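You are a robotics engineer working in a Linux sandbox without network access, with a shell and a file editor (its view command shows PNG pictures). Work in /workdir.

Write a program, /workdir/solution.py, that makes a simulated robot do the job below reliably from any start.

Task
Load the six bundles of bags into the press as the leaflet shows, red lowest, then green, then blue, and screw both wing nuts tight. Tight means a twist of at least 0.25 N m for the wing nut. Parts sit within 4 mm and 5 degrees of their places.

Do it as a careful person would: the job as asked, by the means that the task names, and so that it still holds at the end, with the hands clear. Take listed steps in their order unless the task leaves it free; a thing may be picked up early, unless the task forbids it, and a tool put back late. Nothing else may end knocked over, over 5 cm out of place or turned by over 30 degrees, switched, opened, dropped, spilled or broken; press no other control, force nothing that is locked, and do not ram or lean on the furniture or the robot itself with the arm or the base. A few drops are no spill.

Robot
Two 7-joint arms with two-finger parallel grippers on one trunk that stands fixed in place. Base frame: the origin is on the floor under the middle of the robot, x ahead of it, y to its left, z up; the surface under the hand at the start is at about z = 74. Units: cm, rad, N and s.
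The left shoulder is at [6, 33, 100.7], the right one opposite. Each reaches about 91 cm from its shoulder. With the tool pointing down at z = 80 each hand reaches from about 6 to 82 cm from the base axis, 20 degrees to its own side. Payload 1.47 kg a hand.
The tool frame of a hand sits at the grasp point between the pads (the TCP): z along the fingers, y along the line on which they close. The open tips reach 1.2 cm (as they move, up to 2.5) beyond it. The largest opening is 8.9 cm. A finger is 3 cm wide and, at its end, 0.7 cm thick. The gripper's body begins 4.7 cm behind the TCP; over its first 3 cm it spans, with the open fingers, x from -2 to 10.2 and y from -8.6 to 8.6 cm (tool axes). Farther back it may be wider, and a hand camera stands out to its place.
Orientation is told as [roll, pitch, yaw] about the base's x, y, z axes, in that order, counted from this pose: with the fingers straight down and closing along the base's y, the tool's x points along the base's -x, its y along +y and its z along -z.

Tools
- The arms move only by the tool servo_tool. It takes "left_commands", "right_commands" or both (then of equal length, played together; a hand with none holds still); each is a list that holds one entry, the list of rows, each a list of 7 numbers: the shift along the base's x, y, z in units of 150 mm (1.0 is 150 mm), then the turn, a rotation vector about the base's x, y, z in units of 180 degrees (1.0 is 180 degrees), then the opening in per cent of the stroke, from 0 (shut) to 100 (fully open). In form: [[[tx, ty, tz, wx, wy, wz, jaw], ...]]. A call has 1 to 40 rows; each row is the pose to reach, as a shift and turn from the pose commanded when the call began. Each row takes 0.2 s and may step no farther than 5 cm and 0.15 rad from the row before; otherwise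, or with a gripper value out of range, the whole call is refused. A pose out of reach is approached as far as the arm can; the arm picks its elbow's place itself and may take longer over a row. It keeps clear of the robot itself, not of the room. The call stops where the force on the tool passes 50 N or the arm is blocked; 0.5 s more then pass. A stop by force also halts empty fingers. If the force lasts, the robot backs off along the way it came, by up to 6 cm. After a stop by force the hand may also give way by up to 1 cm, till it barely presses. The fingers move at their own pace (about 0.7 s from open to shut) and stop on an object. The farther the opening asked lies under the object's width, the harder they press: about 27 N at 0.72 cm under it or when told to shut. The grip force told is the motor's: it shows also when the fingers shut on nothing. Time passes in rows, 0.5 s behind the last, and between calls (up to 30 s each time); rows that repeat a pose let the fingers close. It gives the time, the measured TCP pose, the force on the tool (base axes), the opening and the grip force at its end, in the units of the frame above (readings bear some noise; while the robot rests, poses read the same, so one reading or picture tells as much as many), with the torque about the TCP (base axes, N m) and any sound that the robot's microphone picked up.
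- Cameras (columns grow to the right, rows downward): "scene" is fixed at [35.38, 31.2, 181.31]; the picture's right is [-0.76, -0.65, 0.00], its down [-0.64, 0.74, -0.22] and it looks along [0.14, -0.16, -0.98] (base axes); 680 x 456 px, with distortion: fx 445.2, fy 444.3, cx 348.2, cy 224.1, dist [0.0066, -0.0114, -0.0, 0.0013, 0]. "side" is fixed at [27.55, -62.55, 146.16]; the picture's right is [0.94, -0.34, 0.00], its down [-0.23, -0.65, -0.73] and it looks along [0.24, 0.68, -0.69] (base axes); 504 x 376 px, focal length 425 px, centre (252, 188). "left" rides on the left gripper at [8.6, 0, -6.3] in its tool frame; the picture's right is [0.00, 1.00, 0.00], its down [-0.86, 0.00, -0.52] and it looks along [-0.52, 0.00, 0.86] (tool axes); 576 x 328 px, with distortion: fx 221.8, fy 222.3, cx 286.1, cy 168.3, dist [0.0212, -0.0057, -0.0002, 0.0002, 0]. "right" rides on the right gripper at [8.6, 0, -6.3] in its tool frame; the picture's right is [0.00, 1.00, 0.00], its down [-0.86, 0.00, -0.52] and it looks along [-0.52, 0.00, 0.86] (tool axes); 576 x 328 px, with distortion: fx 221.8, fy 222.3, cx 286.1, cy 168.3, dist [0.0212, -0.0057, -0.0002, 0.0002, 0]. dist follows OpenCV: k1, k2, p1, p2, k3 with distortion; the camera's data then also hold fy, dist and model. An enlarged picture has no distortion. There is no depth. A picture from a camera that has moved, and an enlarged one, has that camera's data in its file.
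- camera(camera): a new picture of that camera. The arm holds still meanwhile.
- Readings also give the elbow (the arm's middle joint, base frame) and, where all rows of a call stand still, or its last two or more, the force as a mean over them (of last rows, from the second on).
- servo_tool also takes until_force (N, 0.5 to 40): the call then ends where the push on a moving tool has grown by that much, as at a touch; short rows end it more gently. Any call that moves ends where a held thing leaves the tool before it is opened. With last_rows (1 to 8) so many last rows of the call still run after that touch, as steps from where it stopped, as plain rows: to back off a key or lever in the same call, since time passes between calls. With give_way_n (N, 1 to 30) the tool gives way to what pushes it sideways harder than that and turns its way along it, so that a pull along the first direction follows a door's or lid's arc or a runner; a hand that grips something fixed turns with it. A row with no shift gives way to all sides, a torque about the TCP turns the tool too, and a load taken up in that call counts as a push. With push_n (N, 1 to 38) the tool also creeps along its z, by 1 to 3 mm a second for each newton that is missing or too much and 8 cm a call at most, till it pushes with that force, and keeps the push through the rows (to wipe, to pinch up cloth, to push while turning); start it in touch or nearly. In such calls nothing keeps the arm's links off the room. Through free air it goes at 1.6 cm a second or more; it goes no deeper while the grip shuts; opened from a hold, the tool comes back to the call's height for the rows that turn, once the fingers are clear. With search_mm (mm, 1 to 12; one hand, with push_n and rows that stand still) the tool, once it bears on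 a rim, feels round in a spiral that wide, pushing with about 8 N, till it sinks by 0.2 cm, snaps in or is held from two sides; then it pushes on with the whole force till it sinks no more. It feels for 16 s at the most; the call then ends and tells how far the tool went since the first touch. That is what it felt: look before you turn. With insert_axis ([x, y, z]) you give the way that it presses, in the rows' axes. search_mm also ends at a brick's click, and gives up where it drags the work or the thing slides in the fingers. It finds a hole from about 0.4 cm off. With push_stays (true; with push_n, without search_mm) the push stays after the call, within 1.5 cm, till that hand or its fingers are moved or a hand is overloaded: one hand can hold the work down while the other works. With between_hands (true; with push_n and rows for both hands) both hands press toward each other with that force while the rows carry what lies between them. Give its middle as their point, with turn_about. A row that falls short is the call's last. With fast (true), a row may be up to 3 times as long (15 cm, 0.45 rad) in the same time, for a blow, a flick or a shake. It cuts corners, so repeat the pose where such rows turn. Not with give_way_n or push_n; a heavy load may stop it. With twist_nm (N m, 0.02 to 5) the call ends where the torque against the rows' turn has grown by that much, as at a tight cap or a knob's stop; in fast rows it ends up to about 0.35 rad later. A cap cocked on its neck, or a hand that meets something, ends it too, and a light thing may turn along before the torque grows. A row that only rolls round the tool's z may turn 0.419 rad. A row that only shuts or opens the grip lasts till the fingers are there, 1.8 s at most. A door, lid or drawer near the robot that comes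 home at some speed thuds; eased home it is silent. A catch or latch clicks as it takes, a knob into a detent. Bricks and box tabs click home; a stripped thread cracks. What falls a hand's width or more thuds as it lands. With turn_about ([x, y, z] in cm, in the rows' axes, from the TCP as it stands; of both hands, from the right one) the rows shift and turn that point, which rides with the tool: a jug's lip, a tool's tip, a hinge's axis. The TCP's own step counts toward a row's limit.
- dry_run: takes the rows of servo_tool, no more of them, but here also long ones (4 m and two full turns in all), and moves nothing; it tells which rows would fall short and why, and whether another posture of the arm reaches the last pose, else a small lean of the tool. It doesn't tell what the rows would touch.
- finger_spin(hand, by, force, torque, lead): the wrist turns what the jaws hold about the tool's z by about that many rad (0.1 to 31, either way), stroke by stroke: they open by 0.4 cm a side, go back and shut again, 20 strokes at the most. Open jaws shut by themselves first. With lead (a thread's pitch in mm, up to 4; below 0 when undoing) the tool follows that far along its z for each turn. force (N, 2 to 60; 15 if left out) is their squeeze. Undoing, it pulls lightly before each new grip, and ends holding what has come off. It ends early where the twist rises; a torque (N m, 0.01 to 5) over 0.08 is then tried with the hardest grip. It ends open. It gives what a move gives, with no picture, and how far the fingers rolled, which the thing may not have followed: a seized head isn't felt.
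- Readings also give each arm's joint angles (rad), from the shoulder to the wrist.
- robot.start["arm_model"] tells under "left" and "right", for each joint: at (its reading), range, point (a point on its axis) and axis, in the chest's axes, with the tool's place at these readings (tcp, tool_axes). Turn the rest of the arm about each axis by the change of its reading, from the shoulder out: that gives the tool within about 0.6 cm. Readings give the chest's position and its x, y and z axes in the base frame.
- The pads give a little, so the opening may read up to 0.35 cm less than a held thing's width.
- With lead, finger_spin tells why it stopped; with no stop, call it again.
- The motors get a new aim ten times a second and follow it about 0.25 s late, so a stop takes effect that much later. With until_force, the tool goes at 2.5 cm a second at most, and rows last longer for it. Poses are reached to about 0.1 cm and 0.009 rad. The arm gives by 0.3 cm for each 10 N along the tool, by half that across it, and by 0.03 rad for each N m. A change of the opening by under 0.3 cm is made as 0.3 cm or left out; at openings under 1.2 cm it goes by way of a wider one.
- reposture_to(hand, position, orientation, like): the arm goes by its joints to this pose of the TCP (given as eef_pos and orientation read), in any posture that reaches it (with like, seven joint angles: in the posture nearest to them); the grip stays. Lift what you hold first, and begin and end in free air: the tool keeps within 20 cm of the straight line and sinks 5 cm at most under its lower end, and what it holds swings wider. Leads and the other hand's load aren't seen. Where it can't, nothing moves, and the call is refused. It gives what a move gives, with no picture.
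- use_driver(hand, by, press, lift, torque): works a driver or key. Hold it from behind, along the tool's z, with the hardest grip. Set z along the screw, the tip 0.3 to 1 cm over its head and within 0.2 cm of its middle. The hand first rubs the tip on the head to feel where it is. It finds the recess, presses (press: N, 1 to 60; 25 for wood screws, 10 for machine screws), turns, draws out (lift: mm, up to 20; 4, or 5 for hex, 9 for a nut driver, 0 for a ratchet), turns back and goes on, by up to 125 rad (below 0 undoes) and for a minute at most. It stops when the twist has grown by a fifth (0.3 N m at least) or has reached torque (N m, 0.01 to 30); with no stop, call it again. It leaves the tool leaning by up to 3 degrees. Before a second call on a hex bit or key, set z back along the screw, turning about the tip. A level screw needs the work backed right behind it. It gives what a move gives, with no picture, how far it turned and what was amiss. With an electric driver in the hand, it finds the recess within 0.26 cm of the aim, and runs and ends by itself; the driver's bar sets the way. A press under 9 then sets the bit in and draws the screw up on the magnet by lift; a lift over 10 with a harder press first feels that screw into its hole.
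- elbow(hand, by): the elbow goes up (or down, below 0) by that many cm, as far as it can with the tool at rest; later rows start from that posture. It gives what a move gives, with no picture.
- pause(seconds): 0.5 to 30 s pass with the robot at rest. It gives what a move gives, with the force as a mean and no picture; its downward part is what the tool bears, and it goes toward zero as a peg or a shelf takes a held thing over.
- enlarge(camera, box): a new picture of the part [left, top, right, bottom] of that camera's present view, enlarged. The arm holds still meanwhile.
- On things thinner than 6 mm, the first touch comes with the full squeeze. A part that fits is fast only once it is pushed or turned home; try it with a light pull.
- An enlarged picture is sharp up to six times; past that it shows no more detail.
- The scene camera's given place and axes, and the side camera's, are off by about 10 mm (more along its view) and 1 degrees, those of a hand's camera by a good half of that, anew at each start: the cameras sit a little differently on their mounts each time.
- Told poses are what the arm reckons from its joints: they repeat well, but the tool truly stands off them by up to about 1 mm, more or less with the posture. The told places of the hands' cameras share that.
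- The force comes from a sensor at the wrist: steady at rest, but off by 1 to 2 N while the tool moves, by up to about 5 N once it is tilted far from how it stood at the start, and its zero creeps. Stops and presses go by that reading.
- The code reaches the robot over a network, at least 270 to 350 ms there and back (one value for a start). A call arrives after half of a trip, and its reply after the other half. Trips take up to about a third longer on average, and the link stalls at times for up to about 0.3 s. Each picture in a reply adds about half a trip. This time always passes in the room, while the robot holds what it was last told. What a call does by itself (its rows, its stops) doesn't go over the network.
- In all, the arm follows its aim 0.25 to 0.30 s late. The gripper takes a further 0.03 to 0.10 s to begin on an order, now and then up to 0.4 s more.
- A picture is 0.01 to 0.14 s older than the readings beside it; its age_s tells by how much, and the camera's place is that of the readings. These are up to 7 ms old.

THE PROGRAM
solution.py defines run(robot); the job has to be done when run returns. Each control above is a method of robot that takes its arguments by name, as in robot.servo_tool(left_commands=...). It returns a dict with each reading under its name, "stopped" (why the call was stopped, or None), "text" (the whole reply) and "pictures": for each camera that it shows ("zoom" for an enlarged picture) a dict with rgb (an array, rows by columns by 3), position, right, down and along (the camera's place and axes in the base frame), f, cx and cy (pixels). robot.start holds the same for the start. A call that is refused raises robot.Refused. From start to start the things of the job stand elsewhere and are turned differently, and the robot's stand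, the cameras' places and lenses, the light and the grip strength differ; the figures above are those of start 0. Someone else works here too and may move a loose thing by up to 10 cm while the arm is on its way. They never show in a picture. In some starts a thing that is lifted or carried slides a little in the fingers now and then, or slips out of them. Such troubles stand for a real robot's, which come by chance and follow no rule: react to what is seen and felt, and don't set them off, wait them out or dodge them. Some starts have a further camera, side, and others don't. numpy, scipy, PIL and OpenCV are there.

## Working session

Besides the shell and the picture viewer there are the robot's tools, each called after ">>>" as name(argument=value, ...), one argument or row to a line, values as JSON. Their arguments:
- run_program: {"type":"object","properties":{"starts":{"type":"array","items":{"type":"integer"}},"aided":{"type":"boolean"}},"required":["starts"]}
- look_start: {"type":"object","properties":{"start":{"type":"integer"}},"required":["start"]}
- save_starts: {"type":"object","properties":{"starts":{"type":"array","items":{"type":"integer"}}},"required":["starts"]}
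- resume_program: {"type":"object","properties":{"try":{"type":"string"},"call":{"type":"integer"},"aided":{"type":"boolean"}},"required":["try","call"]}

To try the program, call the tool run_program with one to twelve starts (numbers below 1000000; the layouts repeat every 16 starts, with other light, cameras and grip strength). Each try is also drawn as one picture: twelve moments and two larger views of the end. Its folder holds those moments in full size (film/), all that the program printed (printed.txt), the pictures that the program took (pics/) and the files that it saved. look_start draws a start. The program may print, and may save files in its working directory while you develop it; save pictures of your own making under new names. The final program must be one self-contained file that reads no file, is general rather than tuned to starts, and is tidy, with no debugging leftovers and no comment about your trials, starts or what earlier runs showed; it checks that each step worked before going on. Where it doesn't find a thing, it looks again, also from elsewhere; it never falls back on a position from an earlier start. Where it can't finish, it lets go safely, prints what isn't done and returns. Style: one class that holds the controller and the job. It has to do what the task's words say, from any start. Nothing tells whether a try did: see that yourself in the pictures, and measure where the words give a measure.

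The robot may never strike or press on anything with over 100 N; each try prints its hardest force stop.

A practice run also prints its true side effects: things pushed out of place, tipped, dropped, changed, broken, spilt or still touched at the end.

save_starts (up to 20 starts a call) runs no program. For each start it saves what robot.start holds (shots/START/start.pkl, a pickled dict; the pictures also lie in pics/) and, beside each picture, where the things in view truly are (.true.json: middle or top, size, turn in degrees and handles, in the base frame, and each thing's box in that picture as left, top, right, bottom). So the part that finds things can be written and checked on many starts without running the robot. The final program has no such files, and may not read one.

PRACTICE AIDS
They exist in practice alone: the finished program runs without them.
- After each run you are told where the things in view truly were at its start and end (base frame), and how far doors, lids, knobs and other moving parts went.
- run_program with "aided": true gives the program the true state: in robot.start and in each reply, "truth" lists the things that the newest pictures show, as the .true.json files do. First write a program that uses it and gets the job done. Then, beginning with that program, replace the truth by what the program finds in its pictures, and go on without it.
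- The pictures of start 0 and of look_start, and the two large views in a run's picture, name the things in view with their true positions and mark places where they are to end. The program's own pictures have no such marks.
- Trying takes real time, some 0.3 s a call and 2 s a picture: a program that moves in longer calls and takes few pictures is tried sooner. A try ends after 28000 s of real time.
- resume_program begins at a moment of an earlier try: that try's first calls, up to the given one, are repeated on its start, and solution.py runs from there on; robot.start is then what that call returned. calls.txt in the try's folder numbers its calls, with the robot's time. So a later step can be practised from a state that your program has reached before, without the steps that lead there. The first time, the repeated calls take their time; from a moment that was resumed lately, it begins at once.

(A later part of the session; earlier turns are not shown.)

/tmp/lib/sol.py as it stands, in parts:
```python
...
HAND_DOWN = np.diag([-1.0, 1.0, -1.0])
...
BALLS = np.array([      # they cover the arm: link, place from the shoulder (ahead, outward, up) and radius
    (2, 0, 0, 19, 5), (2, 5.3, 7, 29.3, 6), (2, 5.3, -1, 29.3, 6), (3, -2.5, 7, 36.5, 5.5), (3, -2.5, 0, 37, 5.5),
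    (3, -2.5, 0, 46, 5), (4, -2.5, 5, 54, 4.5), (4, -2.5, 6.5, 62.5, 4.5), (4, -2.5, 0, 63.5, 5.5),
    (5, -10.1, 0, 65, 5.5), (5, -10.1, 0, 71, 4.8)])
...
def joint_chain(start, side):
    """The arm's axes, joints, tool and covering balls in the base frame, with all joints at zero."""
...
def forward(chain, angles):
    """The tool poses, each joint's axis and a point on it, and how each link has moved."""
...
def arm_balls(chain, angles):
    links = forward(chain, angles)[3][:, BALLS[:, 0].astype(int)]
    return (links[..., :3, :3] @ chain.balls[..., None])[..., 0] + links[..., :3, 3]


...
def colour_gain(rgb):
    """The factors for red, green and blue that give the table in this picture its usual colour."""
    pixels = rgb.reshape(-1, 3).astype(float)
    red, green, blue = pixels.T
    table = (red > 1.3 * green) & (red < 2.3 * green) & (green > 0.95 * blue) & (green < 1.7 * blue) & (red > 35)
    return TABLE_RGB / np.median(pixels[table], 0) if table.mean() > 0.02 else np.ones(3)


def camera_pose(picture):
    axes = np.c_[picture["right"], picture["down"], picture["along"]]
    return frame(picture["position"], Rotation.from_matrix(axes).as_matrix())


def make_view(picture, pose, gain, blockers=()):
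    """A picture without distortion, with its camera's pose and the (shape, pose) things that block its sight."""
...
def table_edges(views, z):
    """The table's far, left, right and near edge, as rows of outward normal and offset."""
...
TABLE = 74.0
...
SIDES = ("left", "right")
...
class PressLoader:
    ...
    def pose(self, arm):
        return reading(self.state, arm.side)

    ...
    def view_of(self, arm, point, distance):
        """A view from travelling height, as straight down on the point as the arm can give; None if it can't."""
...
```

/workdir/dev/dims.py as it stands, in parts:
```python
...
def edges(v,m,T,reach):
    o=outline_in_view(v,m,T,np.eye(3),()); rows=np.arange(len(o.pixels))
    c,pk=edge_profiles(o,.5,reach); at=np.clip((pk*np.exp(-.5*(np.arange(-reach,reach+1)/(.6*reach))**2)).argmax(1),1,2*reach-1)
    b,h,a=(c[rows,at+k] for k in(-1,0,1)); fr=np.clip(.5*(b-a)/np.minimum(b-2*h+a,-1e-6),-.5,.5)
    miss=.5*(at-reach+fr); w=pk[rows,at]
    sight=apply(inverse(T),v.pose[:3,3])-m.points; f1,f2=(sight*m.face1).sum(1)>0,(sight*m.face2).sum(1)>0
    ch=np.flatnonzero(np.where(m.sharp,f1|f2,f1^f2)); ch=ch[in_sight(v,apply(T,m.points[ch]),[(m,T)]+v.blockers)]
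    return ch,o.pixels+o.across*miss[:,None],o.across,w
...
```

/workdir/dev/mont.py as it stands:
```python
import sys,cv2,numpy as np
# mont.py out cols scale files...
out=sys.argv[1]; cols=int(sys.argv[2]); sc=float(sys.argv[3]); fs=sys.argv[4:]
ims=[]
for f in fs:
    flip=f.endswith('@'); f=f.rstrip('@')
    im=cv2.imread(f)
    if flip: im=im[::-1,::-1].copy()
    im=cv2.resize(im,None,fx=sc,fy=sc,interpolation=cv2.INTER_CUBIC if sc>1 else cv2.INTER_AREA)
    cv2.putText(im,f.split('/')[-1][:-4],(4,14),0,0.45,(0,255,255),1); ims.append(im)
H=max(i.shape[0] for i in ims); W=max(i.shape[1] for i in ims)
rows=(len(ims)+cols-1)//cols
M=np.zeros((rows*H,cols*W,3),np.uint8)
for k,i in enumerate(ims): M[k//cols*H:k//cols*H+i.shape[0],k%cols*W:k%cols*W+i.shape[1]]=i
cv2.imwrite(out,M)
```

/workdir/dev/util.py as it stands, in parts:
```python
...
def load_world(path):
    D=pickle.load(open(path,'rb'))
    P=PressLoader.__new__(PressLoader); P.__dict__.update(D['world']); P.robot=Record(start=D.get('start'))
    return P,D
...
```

>>> run_program(
  starts=[2,4,5,6,8,9,10,11,12,13,14,15],
)

```text
start 2: the program ran to its end; ended at 66 s after 30 calls; force stops 0; side effects: none; picture: runs/012_start2/film.png
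truly, at the start (base frame, cm): press bed middle [63.9, 15.6, 83.1], turned -97.0 degrees; red banded bundle middle [65.4, 51.2, 75.1], turned -68.0 degrees; red banded bundle middle [88.3, -29.7, 75.1], turned -41.0 degrees; press board middle [41.9, 45.0, 74.8], turned 170.0 degrees; green banded bundle middle [59.5, -7.0, 75.1], turned -73.0 degrees; green banded bundle middle [62.5, 40.3, 75.1], turned 135.0 degrees; press board middle [41.7, -14.2, 74.8], turned 129.0 degrees; blue banded bundle middle [64.5, 31.2, 75.1], turned -90.0 degrees; blue banded bundle middle [62.8, -21.2, 75.1], turned -6.0 degrees; top board middle [45.5, 20.6, 75.1], turned -119.0 degrees; press beam middle [75.0, 39.8, 74.8], turned -85.0 degrees; rubber buffer middle [74.9, 22.1, 74.9], turned 128.0 degrees; rubber buffer middle [75.9, 7.3, 74.9], turned 25.0 degrees; washer middle [73.1, 0.0, 75.9], turned -87.0 degrees; washer middle [73.4, -6.0, 75.9], turned -87.0 degrees; wing nut middle [51.7, 2.5, 74.9], turned -51.0 degrees
truly, at the end (base frame, cm): press bed middle [63.9, 15.6, 83.1], turned -97.0 degrees; red banded bundle middle [65.4, 51.2, 75.1], turned -68.0 degrees; red banded bundle middle [88.3, -29.7, 75.1], turned -41.0 degrees; press board middle [41.9, 45.0, 74.8], turned 170.0 degrees; green banded bundle middle [59.5, -7.0, 75.1], turned -73.0 degrees; green banded bundle middle [62.5, 40.3, 75.1], turned 135.0 degrees; press board middle [41.7, -14.2, 74.8], turned 129.0 degrees; blue banded bundle middle [64.5, 31.2, 75.1], turned -90.0 degrees; blue banded bundle middle [62.8, -21.2, 75.1], turned -6.0 degrees; top board middle [45.5, 20.6, 75.1], turned -119.0 degrees; press beam middle [75.0, 39.8, 74.8], turned -85.0 degrees; rubber buffer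 middle [74.9, 22.1, 74.9], turned 128.0 degrees; rubber buffer middle [75.9, 7.3, 74.9], turned 25.0 degrees; washer middle [73.1, 0.0, 75.9], turned -87.0 degrees; washer middle [73.4, -6.0, 75.9], turned -87.0 degrees; wing nut middle [51.7, 2.5, 74.9], turned -51.0 degrees
cpu 30 sim 65.7 views 14 parts 18

start 4: the program ran to its end; ended at 69 s after 31 calls; force stops 0; side effects: none; picture: runs/012_start4/film.png
truly, at the start (base frame, cm): press bed middle [61.1, 3.1, 83.1], turned -95.0 degrees; red banded bundle middle [62.7, 40.6, 75.1], turned -54.0 degrees; red banded bundle middle [64.5, -20.8, 75.1], turned -90.0 degrees; press board middle [35.8, 23.7, 74.8], turned 60.0 degrees; green banded bundle middle [84.0, -30.5, 75.1], turned 158.0 degrees; green banded bundle middle [60.0, 29.2, 75.1], turned -103.0 degrees; press board middle [39.1, -19.5, 74.8], turned -171.0 degrees; blue banded bundle middle [61.8, 20.1, 75.1], turned -88.0 degrees; blue banded bundle middle [74.4, -38.7, 75.1], turned -178.0 degrees; top board middle [37.8, -0.3, 75.1], turned 27.0 degrees; press beam middle [73.4, 34.4, 74.8], turned -89.0 degrees; rubber buffer middle [84.6, 31.4, 74.9], turned 9.0 degrees; rubber buffer middle [73.2, 8.6, 74.9], turned -118.0 degrees; washer middle [73.0, -9.0, 75.9], turned -88.0 degrees; washer middle [73.2, -15.0, 75.9], turned -88.0 degrees; wing nut middle [62.8, -27.1, 74.9], turned -38.0 degrees
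truly, at the end (base frame, cm): press bed middle [61.1, 3.1, 83.1], turned -95.0 degrees; red banded bundle middle [62.7, 40.6, 75.1], turned -54.0 degrees; red banded bundle middle [64.5, -20.8, 75.1], turned -90.0 degrees; press board middle [35.8, 23.7, 74.8], turned 60.0 degrees; green banded bundle middle [84.0, -30.5, 75.1], turned 158.0 degrees; green banded bundle middle [60.0, 29.2, 75.1], turned -103.0 degrees; press board middle [39.1, -19.5, 74.8], turned -171.0 degrees; blue banded bundle middle [61.8, 20.1, 75.1], turned -88.0 degrees; blue banded bundle middle [74.4, -38.7, 75.1], turned -178.0 degrees; top board middle [37.8, -0.3, 75.1], turned 27.0 degrees; press beam middle [73.4, 34.4, 74.8], turned -89.0 degrees; rubber buffer middle [84.6, 31.4, 74.9], turned 9.0 degrees; rubber buffer middle [73.2, 8.6, 74.9], turned -118.0 degrees; washer middle [73.0, -9.0, 75.9], turned -88.0 degrees; washer middle [73.2, -15.0, 75.9], turned -88.0 degrees; wing nut middle [62.8, -27.1, 74.9], turned -38.0 degrees
cpu 32 sim 68.2 views 14 parts 18

start 5: the program ran to its end; ended at 66 s after 32 calls; force stops 0; side effects: none; picture: runs/012_start5/film.png
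truly, at the start (base frame, cm): press bed middle [62.0, 3.7, 83.1], turned -90.0 degrees; red banded bundle middle [62.6, 38.1, 75.1], turned -79.0 degrees; red banded bundle middle [66.0, -21.0, 75.1], turned -98.0 degrees; press board middle [39.9, 28.6, 74.8], turned -122.0 degrees; green banded bundle middle [62.1, -12.6, 75.1], turned -100.0 degrees; green banded bundle middle [64.5, 29.8, 75.1], turned -87.0 degrees; press board middle [42.4, -21.2, 74.8], turned -151.0 degrees; blue banded bundle middle [62.5, 20.7, 75.1], turned 64.0 degrees; blue banded bundle middle [62.5, -29.4, 75.1], turned -78.0 degrees; top board middle [44.8, 3.1, 75.1], turned -75.0 degrees; press beam middle [74.8, 29.9, 74.8], turned -95.0 degrees; rubber buffer middle [72.4, 4.9, 74.9], turned 152.0 degrees; rubber buffer middle [72.5, -1.5, 74.9], turned -103.0 degrees; washer middle [74.6, -11.3, 75.9], turned -90.0 degrees; washer middle [74.6, -17.3, 75.9], turned -90.0 degrees; wing nut middle [64.8, -41.6, 74.9], turned 21.0 degrees
truly, at the end (base frame, cm): press bed middle [62.0, 3.7, 83.1], turned -90.0 degrees; red banded bundle middle [62.6, 38.1, 75.1], turned -79.0 degrees; red banded bundle middle [66.0, -21.0, 75.1], turned -98.0 degrees; press board middle [39.9, 28.6, 74.8], turned -122.0 degrees; green banded bundle middle [62.1, -12.6, 75.1], turned -100.0 degrees; green banded bundle middle [64.5, 29.8, 75.1], turned -87.0 degrees; press board middle [42.4, -21.2, 74.8], turned -151.0 degrees; blue banded bundle middle [62.5, 20.7, 75.1], turned 64.0 degrees; blue banded bundle middle [62.5, -29.4, 75.1], turned -78.0 degrees; top board middle [44.8, 3.1, 75.1], turned -75.0 degrees; press beam middle [74.8, 29.9, 74.8], turned -95.0 degrees; rubber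 buffer middle [72.4, 4.9, 74.9], turned 152.0 degrees; rubber buffer middle [72.5, -1.5, 74.9], turned -103.0 degrees; washer middle [74.6, -11.3, 75.9], turned -90.0 degrees; washer middle [74.6, -17.3, 75.9], turned -90.0 degrees; wing nut middle [64.8, -41.6, 74.9], turned 21.0 degrees
cpu 32 sim 65.4 views 14 parts 18

start 6: the program ran to its end; ended at 67 s after 32 calls; force stops 0; side effects: none; picture: runs/012_start6/film.png
truly, at the start (base frame, cm): press bed middle [64.2, 5.7, 83.1], turned -90.0 degrees; red banded bundle middle [60.0, 38.8, 75.1], turned -30.0 degrees; red banded bundle middle [65.4, -22.6, 75.1], turned -91.0 degrees; press board middle [40.1, 28.0, 74.8], turned -45.0 degrees; green banded bundle middle [57.1, -14.6, 75.1], turned -97.0 degrees; green banded bundle middle [59.1, 28.7, 75.1], turned -94.0 degrees; press board middle [36.9, -23.3, 74.8], turned -103.0 degrees; blue banded bundle middle [63.9, 20.8, 75.1], turned -93.0 degrees; blue banded bundle middle [72.8, -41.1, 75.1], turned 180.0 degrees; top board middle [43.0, -1.1, 75.1], turned -174.0 degrees; press beam middle [73.8, 32.8, 74.8], turned -95.0 degrees; rubber buffer middle [74.9, 5.2, 74.9], turned -54.0 degrees; rubber buffer middle [89.3, -22.5, 74.9], turned 1.0 degrees; washer middle [73.9, -8.3, 75.9], turned -86.0 degrees; washer middle [74.3, -14.3, 75.9], turned -86.0 degrees; wing nut middle [49.0, -29.2, 74.9], turned 42.0 degrees
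truly, at the end (base frame, cm): press bed middle [64.2, 5.7, 83.1], turned -90.0 degrees; red banded bundle middle [60.0, 38.8, 75.1], turned -30.0 degrees; red banded bundle middle [65.4, -22.6, 75.1], turned -91.0 degrees; press board middle [40.1, 28.0, 74.8], turned -45.0 degrees; green banded bundle middle [57.1, -14.6, 75.1], turned -97.0 degrees; green banded bundle middle [59.1, 28.7, 75.1], turned -94.0 degrees; press board middle [36.9, -23.3, 74.8], turned -103.0 degrees; blue banded bundle middle [63.9, 20.8, 75.1], turned -93.0 degrees; blue banded bundle middle [72.8, -41.1, 75.1], turned 180.0 degrees; top board middle [43.0, -1.1, 75.1], turned -174.0 degrees; press beam middle [73.8, 32.8, 74.8], turned -95.0 degrees; rubber buffer middle [74.9, 5.2, 74.9], turned -54.0 degrees; rubber buffer middle [89.3, -22.5, 74.9], turned 1.0 degrees; washer middle [73.9, -8.3, 75.9], turned -86.0 degrees; washer middle [74.3, -14.3, 75.9], turned -86.0 degrees; wing nut middle [49.0, -29.2, 74.9], turned 42.0 degrees
cpu 32 sim 66.1 views 14 parts 17

start 8: the program ran to its end; ended at 66 s after 30 calls; force stops 0; side effects: none; picture: runs/012_start8/film.png
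truly, at the start (base frame, cm): press bed middle [63.8, 13.1, 83.1], turned -88.0 degrees; red banded bundle middle [64.6, 51.3, 75.1], turned -160.0 degrees; red banded bundle middle [84.7, -19.1, 75.1], turned 94.0 degrees; press board middle [44.8, 42.4, 74.8], turned 57.0 degrees; green banded bundle middle [55.5, -4.0, 75.1], turned -102.0 degrees; green banded bundle middle [63.8, 39.8, 75.1], turned -69.0 degrees; press board middle [40.7, -17.2, 74.8], turned 86.0 degrees; blue banded bundle middle [64.0, 30.4, 75.1], turned -94.0 degrees; blue banded bundle middle [55.1, -25.4, 75.1], turned -146.0 degrees; top board middle [44.5, 15.8, 75.1], turned 71.0 degrees; press beam middle [75.2, 39.2, 74.8], turned -94.0 degrees; rubber buffer middle [73.6, 18.9, 74.9], turned 68.0 degrees; rubber buffer middle [74.2, 12.8, 74.9], turned 139.0 degrees; washer middle [74.6, -1.3, 75.9], turned -90.0 degrees; washer middle [74.6, -7.3, 75.9], turned -90.0 degrees; wing nut middle [61.6, -13.7, 74.9], turned 172.0 degrees
truly, at the end (base frame, cm): press bed middle [63.8, 13.1, 83.1], turned -88.0 degrees; red banded bundle middle [64.6, 51.3, 75.1], turned -160.0 degrees; red banded bundle middle [84.7, -19.1, 75.1], turned 94.0 degrees; press board middle [44.8, 42.4, 74.8], turned 57.0 degrees; green banded bundle middle [55.5, -4.0, 75.1], turned -102.0 degrees; green banded bundle middle [63.8, 39.8, 75.1], turned -69.0 degrees; press board middle [40.7, -17.2, 74.8], turned 86.0 degrees; blue banded bundle middle [64.0, 30.4, 75.1], turned -94.0 degrees; blue banded bundle middle [55.1, -25.4, 75.1], turned -146.0 degrees; top board middle [44.5, 15.8, 75.1], turned 71.0 degrees; press beam middle [75.2, 39.2, 74.8], turned -94.0 degrees; rubber buffer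 middle [73.6, 18.9, 74.9], turned 68.0 degrees; rubber buffer middle [74.2, 12.8, 74.9], turned 139.0 degrees; washer middle [74.6, -1.3, 75.9], turned -90.0 degrees; washer middle [74.6, -7.3, 75.9], turned -90.0 degrees; wing nut middle [61.6, -13.7, 74.9], turned 172.0 degrees
cpu 31 sim 65.6 views 14 parts 18

start 9: the program ran to its end; ended at 71 s after 32 calls; force stops 0; side effects: none; picture: runs/012_start9/film.png
truly, at the start (base frame, cm): press bed middle [60.8, 4.4, 83.1], turned -89.0 degrees; red banded bundle middle [65.6, 37.1, 75.1], turned 101.0 degrees; red banded bundle middle [60.8, -25.4, 75.1], turned 1.0 degrees; press board middle [48.1, 32.4, 74.8], turned -79.0 degrees; green banded bundle middle [61.4, -15.0, 75.1], turned -110.0 degrees; green banded bundle middle [65.6, 24.4, 75.1], turned -97.0 degrees; press board middle [40.1, -21.6, 74.8], turned -53.0 degrees; blue banded bundle middle [87.8, 36.6, 75.1], turned -157.0 degrees; blue banded bundle middle [83.1, -30.7, 75.1], turned 160.0 degrees; top board middle [38.9, 4.9, 75.1], turned 63.0 degrees; press beam middle [74.2, 29.2, 74.8], turned -90.0 degrees; rubber buffer middle [71.6, 10.0, 74.9], turned 168.0 degrees; rubber buffer middle [89.2, -21.0, 74.9], turned 103.0 degrees; washer middle [74.6, -11.3, 75.9], turned -90.0 degrees; washer middle [74.6, -17.3, 75.9], turned -90.0 degrees; wing nut middle [58.6, -35.9, 74.9], turned -49.0 degrees
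truly, at the end (base frame, cm): press bed middle [60.8, 4.4, 83.1], turned -89.0 degrees; red banded bundle middle [65.6, 37.1, 75.1], turned 101.0 degrees; red banded bundle middle [60.8, -25.4, 75.1], turned 1.0 degrees; press board middle [48.1, 32.4, 74.8], turned -79.0 degrees; green banded bundle middle [61.4, -15.0, 75.1], turned -110.0 degrees; green banded bundle middle [65.6, 24.4, 75.1], turned -97.0 degrees; press board middle [40.1, -21.6, 74.8], turned -53.0 degrees; blue banded bundle middle [87.8, 36.6, 75.1], turned -157.0 degrees; blue banded bundle middle [83.1, -30.7, 75.1], turned 160.0 degrees; top board middle [38.9, 4.9, 75.1], turned 63.0 degrees; press beam middle [74.2, 29.2, 74.8], turned -90.0 degrees; rubber buffer middle [71.6, 10.0, 74.9], turned 168.0 degrees; rubber buffer middle [89.2, -21.0, 74.9], turned 103.0 degrees; washer middle [74.6, -11.3, 75.9], turned -90.0 degrees; washer middle [74.6, -17.3, 75.9], turned -90.0 degrees; wing nut middle [58.6, -35.9, 74.9], turned -49.0 degrees
cpu 32 sim 69.8 views 14 parts 18

start 10: the program ran to its end; ended at 68 s after 31 calls; force stops 0; side effects: none; picture: runs/012_start10/film.png
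truly, at the start (base frame, cm): press bed middle [63.4, 2.9, 83.1], turned -89.0 degrees; red banded bundle middle [61.4, 39.1, 75.1], turned -155.0 degrees; red banded bundle middle [60.7, -24.7, 75.1], turned -77.0 degrees; press board middle [43.4, 30.4, 74.8], turned 172.0 degrees; green banded bundle middle [63.4, -16.9, 75.1], turned -87.0 degrees; green banded bundle middle [62.1, 28.4, 75.1], turned -87.0 degrees; press board middle [35.0, -7.4, 74.8], turned -93.0 degrees; blue banded bundle middle [63.7, 18.7, 75.1], turned -98.0 degrees; blue banded bundle middle [64.4, -37.1, 75.1], turned -55.0 degrees; top board middle [39.8, 12.8, 75.1], turned -176.0 degrees; press beam middle [73.6, 30.3, 74.8], turned -94.0 degrees; rubber buffer middle [73.5, 9.1, 74.9], turned 6.0 degrees; rubber buffer middle [51.5, -14.5, 74.9], turned -178.0 degrees; washer middle [73.6, -16.8, 75.9], turned -89.0 degrees; washer middle [73.6, -22.8, 75.9], turned -89.0 degrees; wing nut middle [81.8, -26.8, 74.9], turned 50.0 degrees
truly, at the end (base frame, cm): press bed middle [63.4, 2.9, 83.1], turned -89.0 degrees; red banded bundle middle [61.4, 39.1, 75.1], turned -155.0 degrees; red banded bundle middle [60.7, -24.7, 75.1], turned -77.0 degrees; press board middle [43.4, 30.4, 74.8], turned 172.0 degrees; green banded bundle middle [63.4, -16.9, 75.1], turned -87.0 degrees; green banded bundle middle [62.1, 28.4, 75.1], turned -87.0 degrees; press board middle [35.0, -7.4, 74.8], turned -93.0 degrees; blue banded bundle middle [63.7, 18.7, 75.1], turned -98.0 degrees; blue banded bundle middle [64.4, -37.1, 75.1], turned -55.0 degrees; top board middle [39.8, 12.8, 75.1], turned -176.0 degrees; press beam middle [73.6, 30.3, 74.8], turned -94.0 degrees; rubber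 buffer middle [73.5, 9.1, 74.9], turned 6.0 degrees; rubber buffer middle [51.5, -14.5, 74.9], turned -178.0 degrees; washer middle [73.6, -16.8, 75.9], turned -89.0 degrees; washer middle [73.6, -22.8, 75.9], turned -89.0 degrees; wing nut middle [81.8, -26.8, 74.9], turned 50.0 degrees
cpu 31 sim 66.9 views 14 parts 18

start 11: the program ran to its end; ended at 67 s after 32 calls; force stops 0; side effects: none; picture: runs/012_start11/film.png
truly, at the start (base frame, cm): press bed middle [63.3, 4.2, 83.1], turned -87.0 degrees; red banded bundle middle [54.5, 40.0, 75.1], turned -98.0 degrees; red banded bundle middle [39.4, -26.8, 75.1], turned 100.0 degrees; press board middle [35.7, 22.9, 74.8], turned -152.0 degrees; green banded bundle middle [64.5, -13.8, 75.1], turned 23.0 degrees; green banded bundle middle [63.4, 31.5, 75.1], turned -101.0 degrees; press board middle [43.1, -11.3, 74.8], turned -180.0 degrees; blue banded bundle middle [62.9, 21.7, 75.1], turned -98.0 degrees; blue banded bundle middle [52.3, -32.0, 75.1], turned -135.0 degrees; top board middle [40.4, 5.6, 75.1], turned 4.0 degrees; press beam middle [74.2, 30.3, 74.8], turned -83.0 degrees; rubber buffer middle [73.7, 16.2, 74.9], turned 75.0 degrees; rubber buffer middle [73.8, 10.5, 74.9], turned 16.0 degrees; washer middle [73.6, -14.1, 75.9], turned -91.0 degrees; washer middle [73.5, -20.1, 75.9], turned -91.0 degrees; wing nut middle [53.2, -20.5, 74.9], turned -7.0 degrees
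truly, at the end (base frame, cm): press bed middle [63.3, 4.2, 83.1], turned -87.0 degrees; red banded bundle middle [54.5, 40.0, 75.1], turned -98.0 degrees; red banded bundle middle [39.4, -26.8, 75.1], turned 100.0 degrees; press board middle [35.7, 22.9, 74.8], turned -152.0 degrees; green banded bundle middle [64.5, -13.8, 75.1], turned 23.0 degrees; green banded bundle middle [63.4, 31.5, 75.1], turned -101.0 degrees; press board middle [43.1, -11.3, 74.8], turned -180.0 degrees; blue banded bundle middle [62.9, 21.7, 75.1], turned -98.0 degrees; blue banded bundle middle [52.3, -32.0, 75.1], turned -135.0 degrees; top board middle [40.4, 5.6, 75.1], turned 4.0 degrees; press beam middle [74.2, 30.3, 74.8], turned -83.0 degrees; rubber buffer middle [73.7, 16.2, 74.9], turned 75.0 degrees; rubber buffer middle [73.8, 10.5, 74.9], turned 16.0 degrees; washer middle [73.6, -14.1, 75.9], turned -91.0 degrees; washer middle [73.5, -20.1, 75.9], turned -91.0 degrees; wing nut middle [53.2, -20.5, 74.9], turned -7.0 degrees
cpu 31 sim 66.7 views 14 parts 18

start 12: the program ran to its end; ended at 67 s after 31 calls; force stops 0; side effects: none; picture: runs/012_start12/film.png
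truly, at the start (base frame, cm): press bed middle [64.5, 8.8, 83.1], turned -89.0 degrees; red banded bundle middle [65.1, 44.1, 75.1], turned -71.0 degrees; red banded bundle middle [56.6, -19.0, 75.1], turned -157.0 degrees; press board middle [46.7, 32.9, 74.8], turned 9.0 degrees; green banded bundle middle [58.3, -7.1, 75.1], turned -94.0 degrees; green banded bundle middle [65.0, 34.4, 75.1], turned -90.0 degrees; press board middle [41.8, -10.6, 74.8], turned -108.0 degrees; blue banded bundle middle [65.7, 27.5, 75.1], turned -94.0 degrees; blue banded bundle middle [56.8, -32.8, 75.1], turned -136.0 degrees; top board middle [39.1, 10.8, 75.1], turned -175.0 degrees; press beam middle [74.3, 34.1, 74.8], turned -91.0 degrees; rubber buffer middle [54.0, 16.2, 74.9], turned 70.0 degrees; rubber buffer middle [73.7, 2.3, 74.9], turned -85.0 degrees; washer middle [74.1, -4.7, 75.9], turned -90.0 degrees; washer middle [74.2, -10.7, 75.9], turned -90.0 degrees; wing nut middle [70.8, -26.2, 74.9], turned -137.0 degrees
truly, at the end (base frame, cm): press bed middle [64.5, 8.8, 83.1], turned -89.0 degrees; red banded bundle middle [65.1, 44.1, 75.1], turned -71.0 degrees; red banded bundle middle [56.6, -19.0, 75.1], turned -157.0 degrees; press board middle [46.7, 32.9, 74.8], turned 9.0 degrees; green banded bundle middle [58.3, -7.1, 75.1], turned -94.0 degrees; green banded bundle middle [65.0, 34.4, 75.1], turned -90.0 degrees; press board middle [41.8, -10.6, 74.8], turned -108.0 degrees; blue banded bundle middle [65.7, 27.5, 75.1], turned -94.0 degrees; blue banded bundle middle [56.8, -32.8, 75.1], turned -136.0 degrees; top board middle [39.1, 10.8, 75.1], turned -175.0 degrees; press beam middle [74.3, 34.1, 74.8], turned -91.0 degrees; rubber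 buffer middle [54.0, 16.2, 74.9], turned 70.0 degrees; rubber buffer middle [73.7, 2.3, 74.9], turned -85.0 degrees; washer middle [74.1, -4.7, 75.9], turned -90.0 degrees; washer middle [74.2, -10.7, 75.9], turned -90.0 degrees; wing nut middle [70.8, -26.2, 74.9], turned -137.0 degrees
cpu 31 sim 66.2 views 14 parts 18

start 13: the program ran to its end; ended at 67 s after 31 calls; force stops 0; side effects: none; picture: runs/012_start13/film.png
truly, at the start (base frame, cm): press bed middle [63.3, 4.5, 83.1], turned -92.0 degrees; red banded bundle middle [55.8, 32.3, 75.1], turned 169.0 degrees; red banded bundle middle [68.0, -23.0, 75.1], turned 5.0 degrees; press board middle [39.6, 28.8, 74.8], turned 42.0 degrees; green banded bundle middle [64.1, -11.3, 75.1], turned -98.0 degrees; green banded bundle middle [77.7, 38.9, 75.1], turned -5.0 degrees; press board middle [42.3, -25.2, 74.8], turned -138.0 degrees; blue banded bundle middle [66.2, 23.1, 75.1], turned -88.0 degrees; blue banded bundle middle [59.5, -32.2, 75.1], turned -171.0 degrees; top board middle [42.0, 3.2, 75.1], turned 79.0 degrees; press beam middle [74.7, 21.0, 74.8], turned -90.0 degrees; rubber buffer middle [58.2, -22.1, 74.9], turned 152.0 degrees; rubber buffer middle [74.8, -1.9, 74.9], turned -60.0 degrees; washer middle [74.6, -11.3, 75.9], turned -90.0 degrees; washer middle [74.6, -17.3, 75.9], turned -90.0 degrees; wing nut middle [82.9, -23.1, 74.9], turned -44.0 degrees
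truly, at the end (base frame, cm): press bed middle [63.3, 4.5, 83.1], turned -92.0 degrees; red banded bundle middle [55.8, 32.3, 75.1], turned 169.0 degrees; red banded bundle middle [68.0, -23.0, 75.1], turned 5.0 degrees; press board middle [39.6, 28.8, 74.8], turned 42.0 degrees; green banded bundle middle [64.1, -11.3, 75.1], turned -98.0 degrees; green banded bundle middle [77.7, 38.9, 75.1], turned -5.0 degrees; press board middle [42.3, -25.2, 74.8], turned -138.0 degrees; blue banded bundle middle [66.2, 23.1, 75.1], turned -88.0 degrees; blue banded bundle middle [59.5, -32.2, 75.1], turned -171.0 degrees; top board middle [42.0, 3.2, 75.1], turned 79.0 degrees; press beam middle [74.7, 21.0, 74.8], turned -90.0 degrees; rubber buffer middle [58.2, -22.1, 74.9], turned 152.0 degrees; rubber buffer middle [74.8, -1.9, 74.9], turned -60.0 degrees; washer middle [74.6, -11.3, 75.9], turned -90.0 degrees; washer middle [74.6, -17.3, 75.9], turned -90.0 degrees; wing nut middle [82.9, -23.1, 74.9], turned -44.0 degrees
cpu 32 sim 66.3 views 14 parts 17

start 14: the program ran to its end; ended at 71 s after 31 calls; force stops 0; side effects: none; picture: runs/012_start14/film.png
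truly, at the start (base frame, cm): press bed middle [60.6, 15.9, 83.1], turned -96.0 degrees; red banded bundle middle [67.7, 48.4, 75.1], turned -65.0 degrees; red banded bundle middle [64.1, -12.5, 75.1], turned -82.0 degrees; press board middle [47.6, 42.9, 74.8], turned -86.0 degrees; green banded bundle middle [65.0, -1.4, 75.1], turned -84.0 degrees; green banded bundle middle [67.1, 40.0, 75.1], turned -90.0 degrees; press board middle [44.2, -10.6, 74.8], turned 173.0 degrees; blue banded bundle middle [62.4, 33.1, 75.1], turned -88.0 degrees; blue banded bundle middle [53.1, -28.0, 75.1], turned 170.0 degrees; top board middle [42.0, 14.7, 75.1], turned -103.0 degrees; press beam middle [85.1, 45.9, 74.8], turned 21.0 degrees; rubber buffer middle [75.4, 25.1, 74.9], turned -17.0 degrees; rubber buffer middle [53.6, 0.3, 74.9], turned -142.0 degrees; washer middle [73.5, -0.5, 75.9], turned -90.0 degrees; washer middle [73.5, -6.5, 75.9], turned -90.0 degrees; wing nut middle [75.4, -30.7, 74.9], turned -177.0 degrees
truly, at the end (base frame, cm): press bed middle [60.6, 15.9, 83.1], turned -96.0 degrees; red banded bundle middle [67.7, 48.4, 75.1], turned -65.0 degrees; red banded bundle middle [64.1, -12.5, 75.1], turned -82.0 degrees; press board middle [47.6, 42.9, 74.8], turned -86.0 degrees; green banded bundle middle [65.0, -1.4, 75.1], turned -84.0 degrees; green banded bundle middle [67.1, 40.0, 75.1], turned -90.0 degrees; press board middle [44.2, -10.6, 74.8], turned 173.0 degrees; blue banded bundle middle [62.4, 33.1, 75.1], turned -88.0 degrees; blue banded bundle middle [53.1, -28.0, 75.1], turned 170.0 degrees; top board middle [42.0, 14.7, 75.1], turned -103.0 degrees; press beam middle [85.1, 45.9, 74.8], turned 21.0 degrees; rubber buffer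 middle [75.4, 25.1, 74.9], turned -17.0 degrees; rubber buffer middle [53.6, 0.3, 74.9], turned -142.0 degrees; washer middle [73.5, -0.5, 75.9], turned -90.0 degrees; washer middle [73.5, -6.5, 75.9], turned -90.0 degrees; wing nut middle [75.4, -30.7, 74.9], turned -177.0 degrees
cpu 32 sim 70.6 views 14 parts 18

start 15: the program ran to its end; ended at 5 s after 2 calls; force stops 0; side effects: none; picture: runs/012_start15/film.png
truly, at the start (base frame, cm): press bed middle [64.3, 4.5, 83.1], turned -85.0 degrees; red banded bundle middle [65.3, 36.4, 75.1], turned -87.0 degrees; red banded bundle middle [77.7, -44.4, 75.1], turned 54.0 degrees; press board middle [38.0, 27.1, 74.8], turned -37.0 degrees; green banded bundle middle [62.9, -12.5, 75.1], turned -79.0 degrees; green banded bundle middle [61.8, 28.7, 75.1], turned -98.0 degrees; press board middle [44.3, -13.1, 74.8], turned 29.0 degrees; blue banded bundle middle [63.3, 21.2, 75.1], turned -86.0 degrees; blue banded bundle middle [82.5, -28.3, 75.1], turned -12.0 degrees; top board middle [41.9, 7.3, 75.1], turned -15.0 degrees; press beam middle [83.1, 37.7, 74.8], turned -23.0 degrees; rubber buffer middle [74.9, 26.7, 74.9], turned 87.0 degrees; rubber buffer middle [74.3, -4.1, 74.9], turned -88.0 degrees; washer middle [74.1, -11.8, 75.9], turned -89.0 degrees; washer middle [74.3, -17.8, 75.9], turned -89.0 degrees; wing nut middle [50.5, -31.1, 74.9], turned -12.0 degrees
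truly, at the end (base frame, cm): press bed middle [64.3, 4.5, 83.1], turned -85.0 degrees; red banded bundle middle [65.3, 36.4, 75.1], turned -87.0 degrees; red banded bundle middle [77.7, -44.4, 75.1], turned 54.0 degrees; press board middle [38.0, 27.1, 74.8], turned -37.0 degrees; green banded bundle middle [62.9, -12.5, 75.1], turned -79.0 degrees; green banded bundle middle [61.8, 28.7, 75.1], turned -98.0 degrees; press board middle [44.3, -13.1, 74.8], turned 29.0 degrees; blue banded bundle middle [63.3, 21.2, 75.1], turned -86.0 degrees; blue banded bundle middle [82.5, -28.3, 75.1], turned -12.0 degrees; top board middle [41.9, 7.3, 75.1], turned -15.0 degrees; press beam middle [83.1, 37.7, 74.8], turned -23.0 degrees; rubber buffer middle [74.9, 26.7, 74.9], turned 87.0 degrees; rubber buffer middle [74.3, -4.1, 74.9], turned -88.0 degrees; washer middle [74.1, -11.8, 75.9], turned -89.0 degrees; washer middle [74.3, -17.8, 75.9], turned -89.0 degrees; wing nut middle [50.5, -31.1, 74.9], turned -12.0 degrees
Traceback (most recent call last):
  File "solution.py", line 991, in run
    views = P.survey()
  File "solution.py", line 944, in survey
    views += self.first_look(arm)
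             ~~~~~~~~~~~~~~~^^^^^
  File "solution.py", line 920, in first_look
    views += filter(None, [self.view_of(arm, np.array([x, shoulder[1] * share, TABLE]), 47)])
                           ~~~~~~~~~~~~^^^^^^^^^^^^^^^^^^^^^^^^^^^^^^^^^^^^^^^^^^^^^^^^^^^^
  File "solution.py", line 884, in view_of
    return self.look(arm) if self.travel_to_any(arm, goals, np.array(costs)) else None
                             ~~~~~~~~~~~~~~~~~~^^^^^^^^^^^^^^^^^^^^^^^^^^^^^
  File "solution.py", line 855, in travel_to_any
    self.travel(arm, angles)
    ~~~~~~~~~~~^^^^^^^^^^^^^
  File "solution.py", line 843, in travel
    raise Mishap(self.state["stopped"])
<run_path>.Mishap: stopped (left hand): the arm was blocked (forearm on something outside); the commanded pose is now the measured one
```

```bash
cd /workdir && cat runs/012_start15/calls.txt | cut -c1-600; cat > dev/s7.py <<'E'
from util import *
S=pickle.load(open('/workdir/shots/15/start.pkl','rb'))
print({k:v for k,v in S.items() if 'left' in k})
e0=table_edges([make_view(each, camera_pose(each), colour_gain(each["rgb"])) for each in S['pictures'].values()], TABLE); print(e0)
for n,each in S['pictures'].items(): print(n,table_edges([make_view(each, camera_pose(each), colour_gain(each["rgb"]))],TABLE)[1])
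for st in (6,13):
    P,D=load_world(f'/workdir/runs/012_start{st}/world.pkl'); print(st,[(p.name,p.pose[:2,3].round(1)) for p in P.parts if p.name in('nut','buffer','washer','strip')], [p.name for p in P.parts])
E
cd dev; python s7.py; python mont.py /tmp/a.png 2 1 ../runs/012_start15/pics/000_scene.png ../runs/012_start15/pics/000_left.png $(ls ../runs/012_start15/film/* | tail -1); ls ../runs/012_start15/film/
```

```text
1 3.7 s reposture_to
2 5.1 s reposture_to
{'left_eef_pos': [44.41, 13.24, 105.21], 'left_orientation': [-0.002, -0.002, 0.0], 'left_ft_force': [0.0, 0.0, 0.0], 'left_ft_torque': [0.0, 0.0, 0.0], 'left_finger_gap': 8.89, 'left_grip_force': 0.0, 'left_joint angles': [0.998, -0.185, -0.476, 1.972, -0.086, 1.333, -2.592], 'left_elbow': [7.59, 35.0, 130.38]}
[[  1.     -0.003   0.    101.343]
 [  0.003   1.      0.     49.58 ]
 [ -0.003  -1.      0.     89.729]
 [ -1.      0.003   0.    -17.774]]
scene [ 0.   1.   0.  46.5]
right [ 0.    1.    0.   49.25]
left [-0.003  1.     0.    47.491]
side [ 0.003  1.     0.    47.921]
6 [('strip', array([ 74.6, -18.6])), ('buffer', array([74.9,  5.2])), ('buffer', array([ 89.6, -22.5])), ('washer', array([73.9, -8.3])), ('washer', array([ 74.2, -14.5])), ('nut', array([ 60.3, -56. ]))] ['bed', 'board', 'board', 'top board', 'beam', 'red bundle', 'red bundle', 'green bundle', 'green bundle', 'blue bundle', 'blue bundle', 'strip', 'buffer', 'buffer', 'washer', 'washer', 'nut']
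13 [('strip', array([ 74.9, -20.8])), ('buffer', array([74.7, -2. ])), ('buffer', array([ 57.9, -22.1])), ('washer', array([ 74.4, -11.5])), ('washer', array([ 74.4, -17.1])), ('nut', array([ 83.5, -22.1]))] ['bed', 'board', 'board', 'top board', 'beam', 'red bundle', 'red bundle', 'green bundle', 'green bundle', 'blue bundle', 'blue bundle', 'strip', 'buffer', 'buffer', 'washer', 'washer', 'nut']
00_0s.png
01_0s.png
02_0s.png
03_5s.png
04_5s.png
05_5s.png
06_5s.png
07_5s.png
08_5s.png
09_5s.png
10_5s.png
11_5s.png
```

View /tmp/a.png

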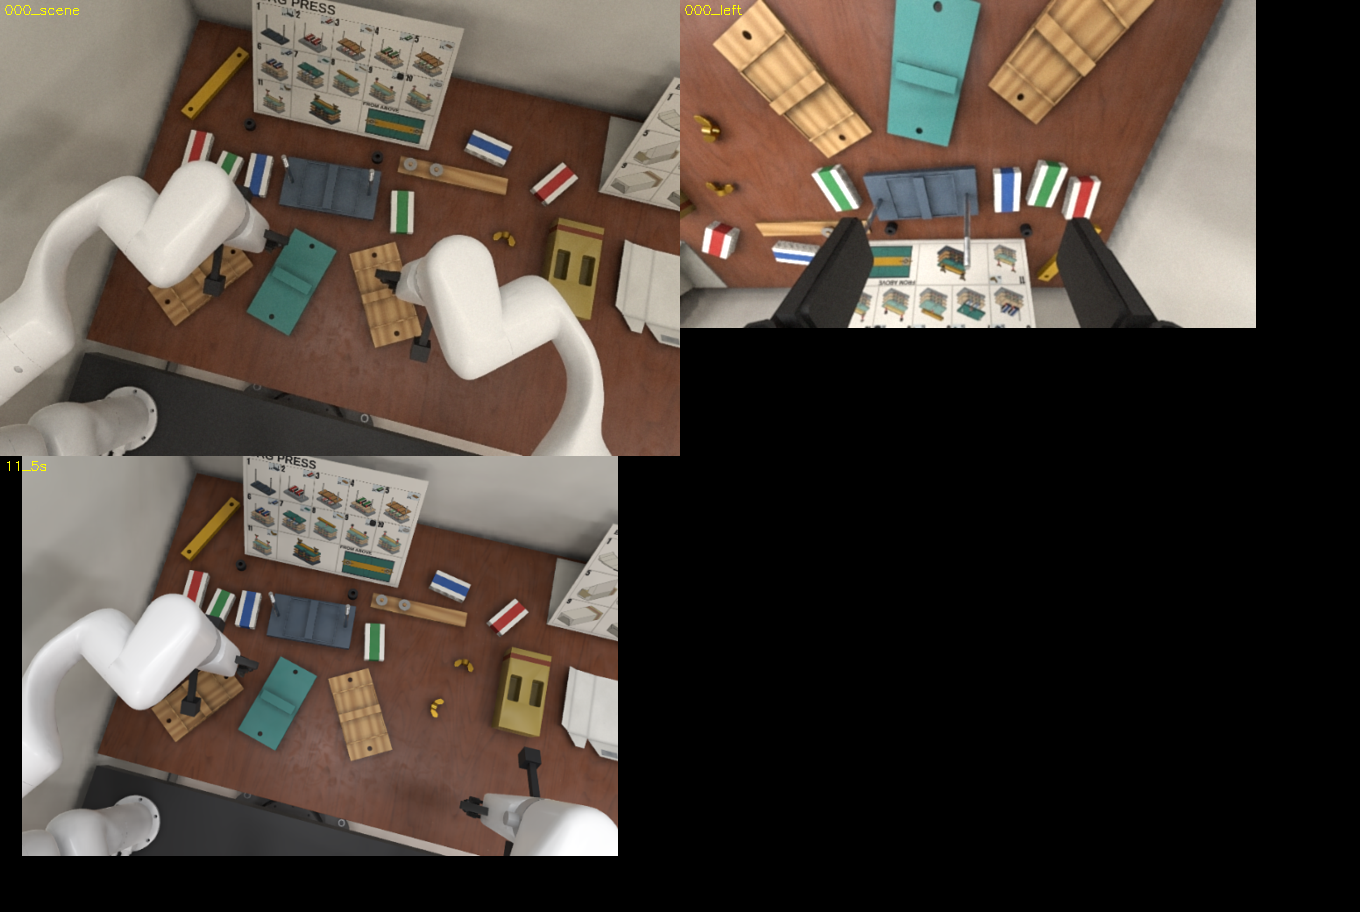

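```bash
cd /workdir/dev && cat > fake.py <<'E'
from util import *
class Fake:
    """kinematics-only robot for offline planning tests"""
    class Refused(Exception): pass
    def __init__(s,start,state=None):
        s.start=start; s.st={k:v for k,v in (state or start).items() if k!='pictures'}; s.ch={k:joint_chain(start,k) for k in SIDES}; s.log=[]
    def put(s,side,q):
        T=forward(s.ch[side],q[None])[0][0]; s.st[side+'_joint angles']=list(q); s.st[side+'_eef_pos']=list(T[:3,3]); s.st[side+'_orientation']=list(Rotation.from_matrix(T[:3,:3]@HAND_DOWN).as_euler('xyz'))
        s.st['stopped']=None; return dict(s.st)
    def reposture_to(s,hand,position,orientation,like):
        s.log.append((hand,np.array(s.st[hand+'_joint angles']),np.array(like))); return s.put(hand,np.array(like))
E
cat > s8.py <<'E'
from fake import *
for st in range(16):
    S=pickle.load(open(f'/workdir/shots/{st}/start.pkl','rb')); R=Fake(S); P=PressLoader(R); arm=P.arms[0]
    P.edges=table_edges([make_view(each, camera_pose(each), colour_gain(each["rgb"])) for each in S['pictures'].values()], TABLE); w=P.edges[1,3]; P.edges[:,3]-=4
    P.look=lambda *a,**k:None
    P.view_of(arm,np.array([50,33*.55,74]),47)
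    out=[]
    for h,a,b in R.log:
        if h=='left':
            path=np.linspace(a,b,8); B=arm_balls(arm.chain,path)[...,1]+BALLS[:,4]; out.append((B.max(1).round(1),B.argmax(1)[0],a[:3],b[:3]))
    print(st,round(w,1),*out)
E
python s8.py; cat w1.py; cat ../runs/009_start14/printed.txt ../runs/010_start14/printed.txt | cut -c1-300 | tail -20
```

```text
0 52.8 (array([51.1, 50.3, 49.3, 48.1, 46.6, 44.9, 43.1, 41. ]), np.int64(1), array([ 0.576, -0.456, -0.241]), array([-0.196, -0.644,  0.401]))
1 47.3 (array([47.5, 47.6, 47.6, 47.5, 47.4, 47.3, 47.2, 47. ]), np.int64(1), array([ 0.696, -0.243, -0.239]), array([ 0.351, -0.315,  0.   ])) (array([47. , 46.5, 45.3, 43.5, 41.1, 38.2, 34.8, 31.7]), np.int64(1), array([ 0.351, -0.315,  0.   ]), array([-0.65 , -0.82 ,  0.683]))
2 58.2 (array([56.6, 56. , 55.2, 54.3, 53.2, 52.1, 50.8, 49.3]), np.int64(1), array([ 1.04 , -0.571, -0.569]), array([ 0.322, -0.583, -0.   ]))
3 47.2 (array([46.6, 46.5, 45.6, 44. , 41.6, 38.6, 35. , 31.7]), np.int64(1), array([ 0.384, -0.234, -0.068]), array([-0.648, -0.83 ,  0.679]))
4 53.6 (array([47.5, 47.3, 46.8, 46. , 45.1, 43.9, 42.6, 41. ]), np.int64(1), array([ 0.372, -0.346, -0.028]), array([-0.198, -0.65 ,  0.4  ]))
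5 48.0 (array([47.7, 47.4, 46.8, 45.9, 44.7, 43.3, 41.6, 39.7]), np.int64(1), array([ 0.579, -0.353,  0.003]), array([-0.406, -0.541,  0.396]))
6 48.3 (array([47.2, 47.1, 46.7, 45.9, 44.8, 43.4, 41.6, 39.7]), np.int64(1), array([ 0.592, -0.323,  0.009]), array([-0.405, -0.539,  0.396]))
7 49.8 (array([46.8, 47.4, 48.1, 48.7, 49.4, 50. , 50.7, 51.4]), np.int64(1), array([ 0.702, -0.211, -0.232]), array([ 0.953, -0.365, -0.482])) (array([51.4, 51.5, 51. , 50. , 48.5, 46.4, 43.9, 41. ]), np.int64(1), array([ 0.953, -0.365, -0.482]), array([-0.197, -0.644,  0.401]))
8 60.3 (array([56. , 55.3, 54.5, 53.6, 52.7, 51.7, 50.6, 49.5]), np.int64(1), array([ 0.873, -0.585, -0.469]), array([ 0.326, -0.591,  0.   ]))
9 50.3 (array([44. , 44.5, 45. , 45.5, 45.9, 46.3, 46.6, 47. ]), np.int64(1), array([ 0.476, -0.11 ,  0.035]), array([ 0.351, -0.316,  0.   ])) (array([47. , 46.8, 46.4, 45.8, 45. , 43.9, 42.6, 41.1]), np.int64(1), array([ 0.351, -0.316,  0.   ]), array([-0.191, -0.645,  0.402]))
10 53.6 (array([47. , 47.2, 47. , 46.5, 45.6, 44.4, 42.9, 41.1]), np.int64(1), array([ 0.504, -0.262, -0.091]), array([-0.194, -0.645,  0.401]))
11 49.2 (array([47.2, 47.3, 47. , 46.4, 45.6, 44.4, 42.9, 41.1]), np.int64(1), array([ 0.475, -0.283, -0.075]), array([-0.193, -0.643,  0.402]))
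12 53.0 (array([50. , 49.7, 49.1, 48.1, 46.8, 45.2, 43.3, 41.1]), np.int64(1), array([ 0.648, -0.374, -0.255]), array([-0.189, -0.649,  0.401]))
13 51.0 (array([46.9, 47.1, 46.9, 46.4, 45.6, 44.4, 42.9, 41.1]), np.int64(1), array([ 0.496, -0.258, -0.077]), array([-0.19 , -0.644,  0.402]))
14 57.1 (array([54.4, 53.2, 51.9, 50.7, 49.4, 48.1, 46.8, 45.5]), np.int64(1), array([ 1.319, -0.386, -0.991]), array([ 1.15 , -0.157, -0.496])) (array([45.5, 47.3, 48.4, 48.7, 48.2, 46.7, 44.3, 41.1]), np.int64(1), array([ 1.15 , -0.157, -0.496]), array([-0.19 , -0.647,  0.401]))
15 49.6 (array([47. , 47.6, 48.3, 48.9, 49.6, 50.2, 50.8, 51.4]), np.int64(1), array([ 0.998, -0.185, -0.476]), array([ 0.953, -0.366, -0.482])) (array([51.4, 51.5, 51. , 50. , 48.5, 46.5, 44. , 41.1]), np.int64(1), array([ 0.953, -0.366, -0.482]), array([-0.194, -0.646,  0.401]))
from util import *
for s in list(range(16)):
    S=pickle.load(open(f'../shots/{s}/start.pkl','rb'))
    V=[make_view(p,camera_pose(p),colour_gain(p['rgb'])) for p in S['pictures'].values()]
    e=table_edges(V,74); ch=joint_chain(S,'left'); q=np.array([S['left_joint angles']])
    wall=lambda q,e=e:(e[1,3]-arm_balls(ch,np.array(q))@e[1,:3]-BALLS[:,4]).min(1)
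    th=[t for f in glob.glob(f'../shots/{s}/pics/*.true.json') for t in json.load(open(f))['things']]
    near=min(th,key=lambda t:e[1,3]-e[1,:3]@t['centre'])
    print(s,np.degrees(bearing(e[0])).round(1),e[:,3].round(1),[table_edges([v],74)[1,3].round(1) for v in V],'arm',wall(q).round(1),near['name'],(e[1,3]-e[1,:3]@near['centre']).round(1),near['yaw'])
    if s==1:
        b=np.array([[0.614,-0.302,-0.234,2.169,-0.049,1.267,-2.344],[0.478,-0.312,-0.117,2.182,-0.014,1.25,-2.255]]); print('blocked',wall(b))
        q0=np.array(pickle.load(open('../runs/008_start17/data.pkl','rb'))['start']['left_joint angles']); print(q0,(b[0]-q0)/(np.array([-.157,-.893,0,2.352,0,1.682,-.156])-q0),(b[1]-b[0])/(np.array([.075,-.827,0,2.477,0,.95,0])-b[0]))
  File "<frozen runpy>", line 88, in _run_code
  File "solution.py", line 451, in run
    go('left',[.1,-.6,.3,2.2,0,1.5,-1])
    ~~^^^^^^^^^^^^^^^^^^^^^^^^^^^^^^^^^
  File "solution.py", line 450, in go
    r=robot.camera(camera=c); log.append((r['pictures'][c],r['right_joint angles']))
                                                           ~^^^^^^^^^^^^^^^^^^^^^^
KeyError: 'right_joint angles'
[ 35.  21. 109.] None
[ 76. -12. 106.] None
[ 50.  33. 125.] None
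[ 87. -38. 119.] None
[ 79.   2. 125.] None
[ 86. -21. 125.] None
[ 86.  -4. 110.] None
[ 90. -20. 110.] None
[ 68.  14. 129.] None
[ 85. -25. 114.] None
```

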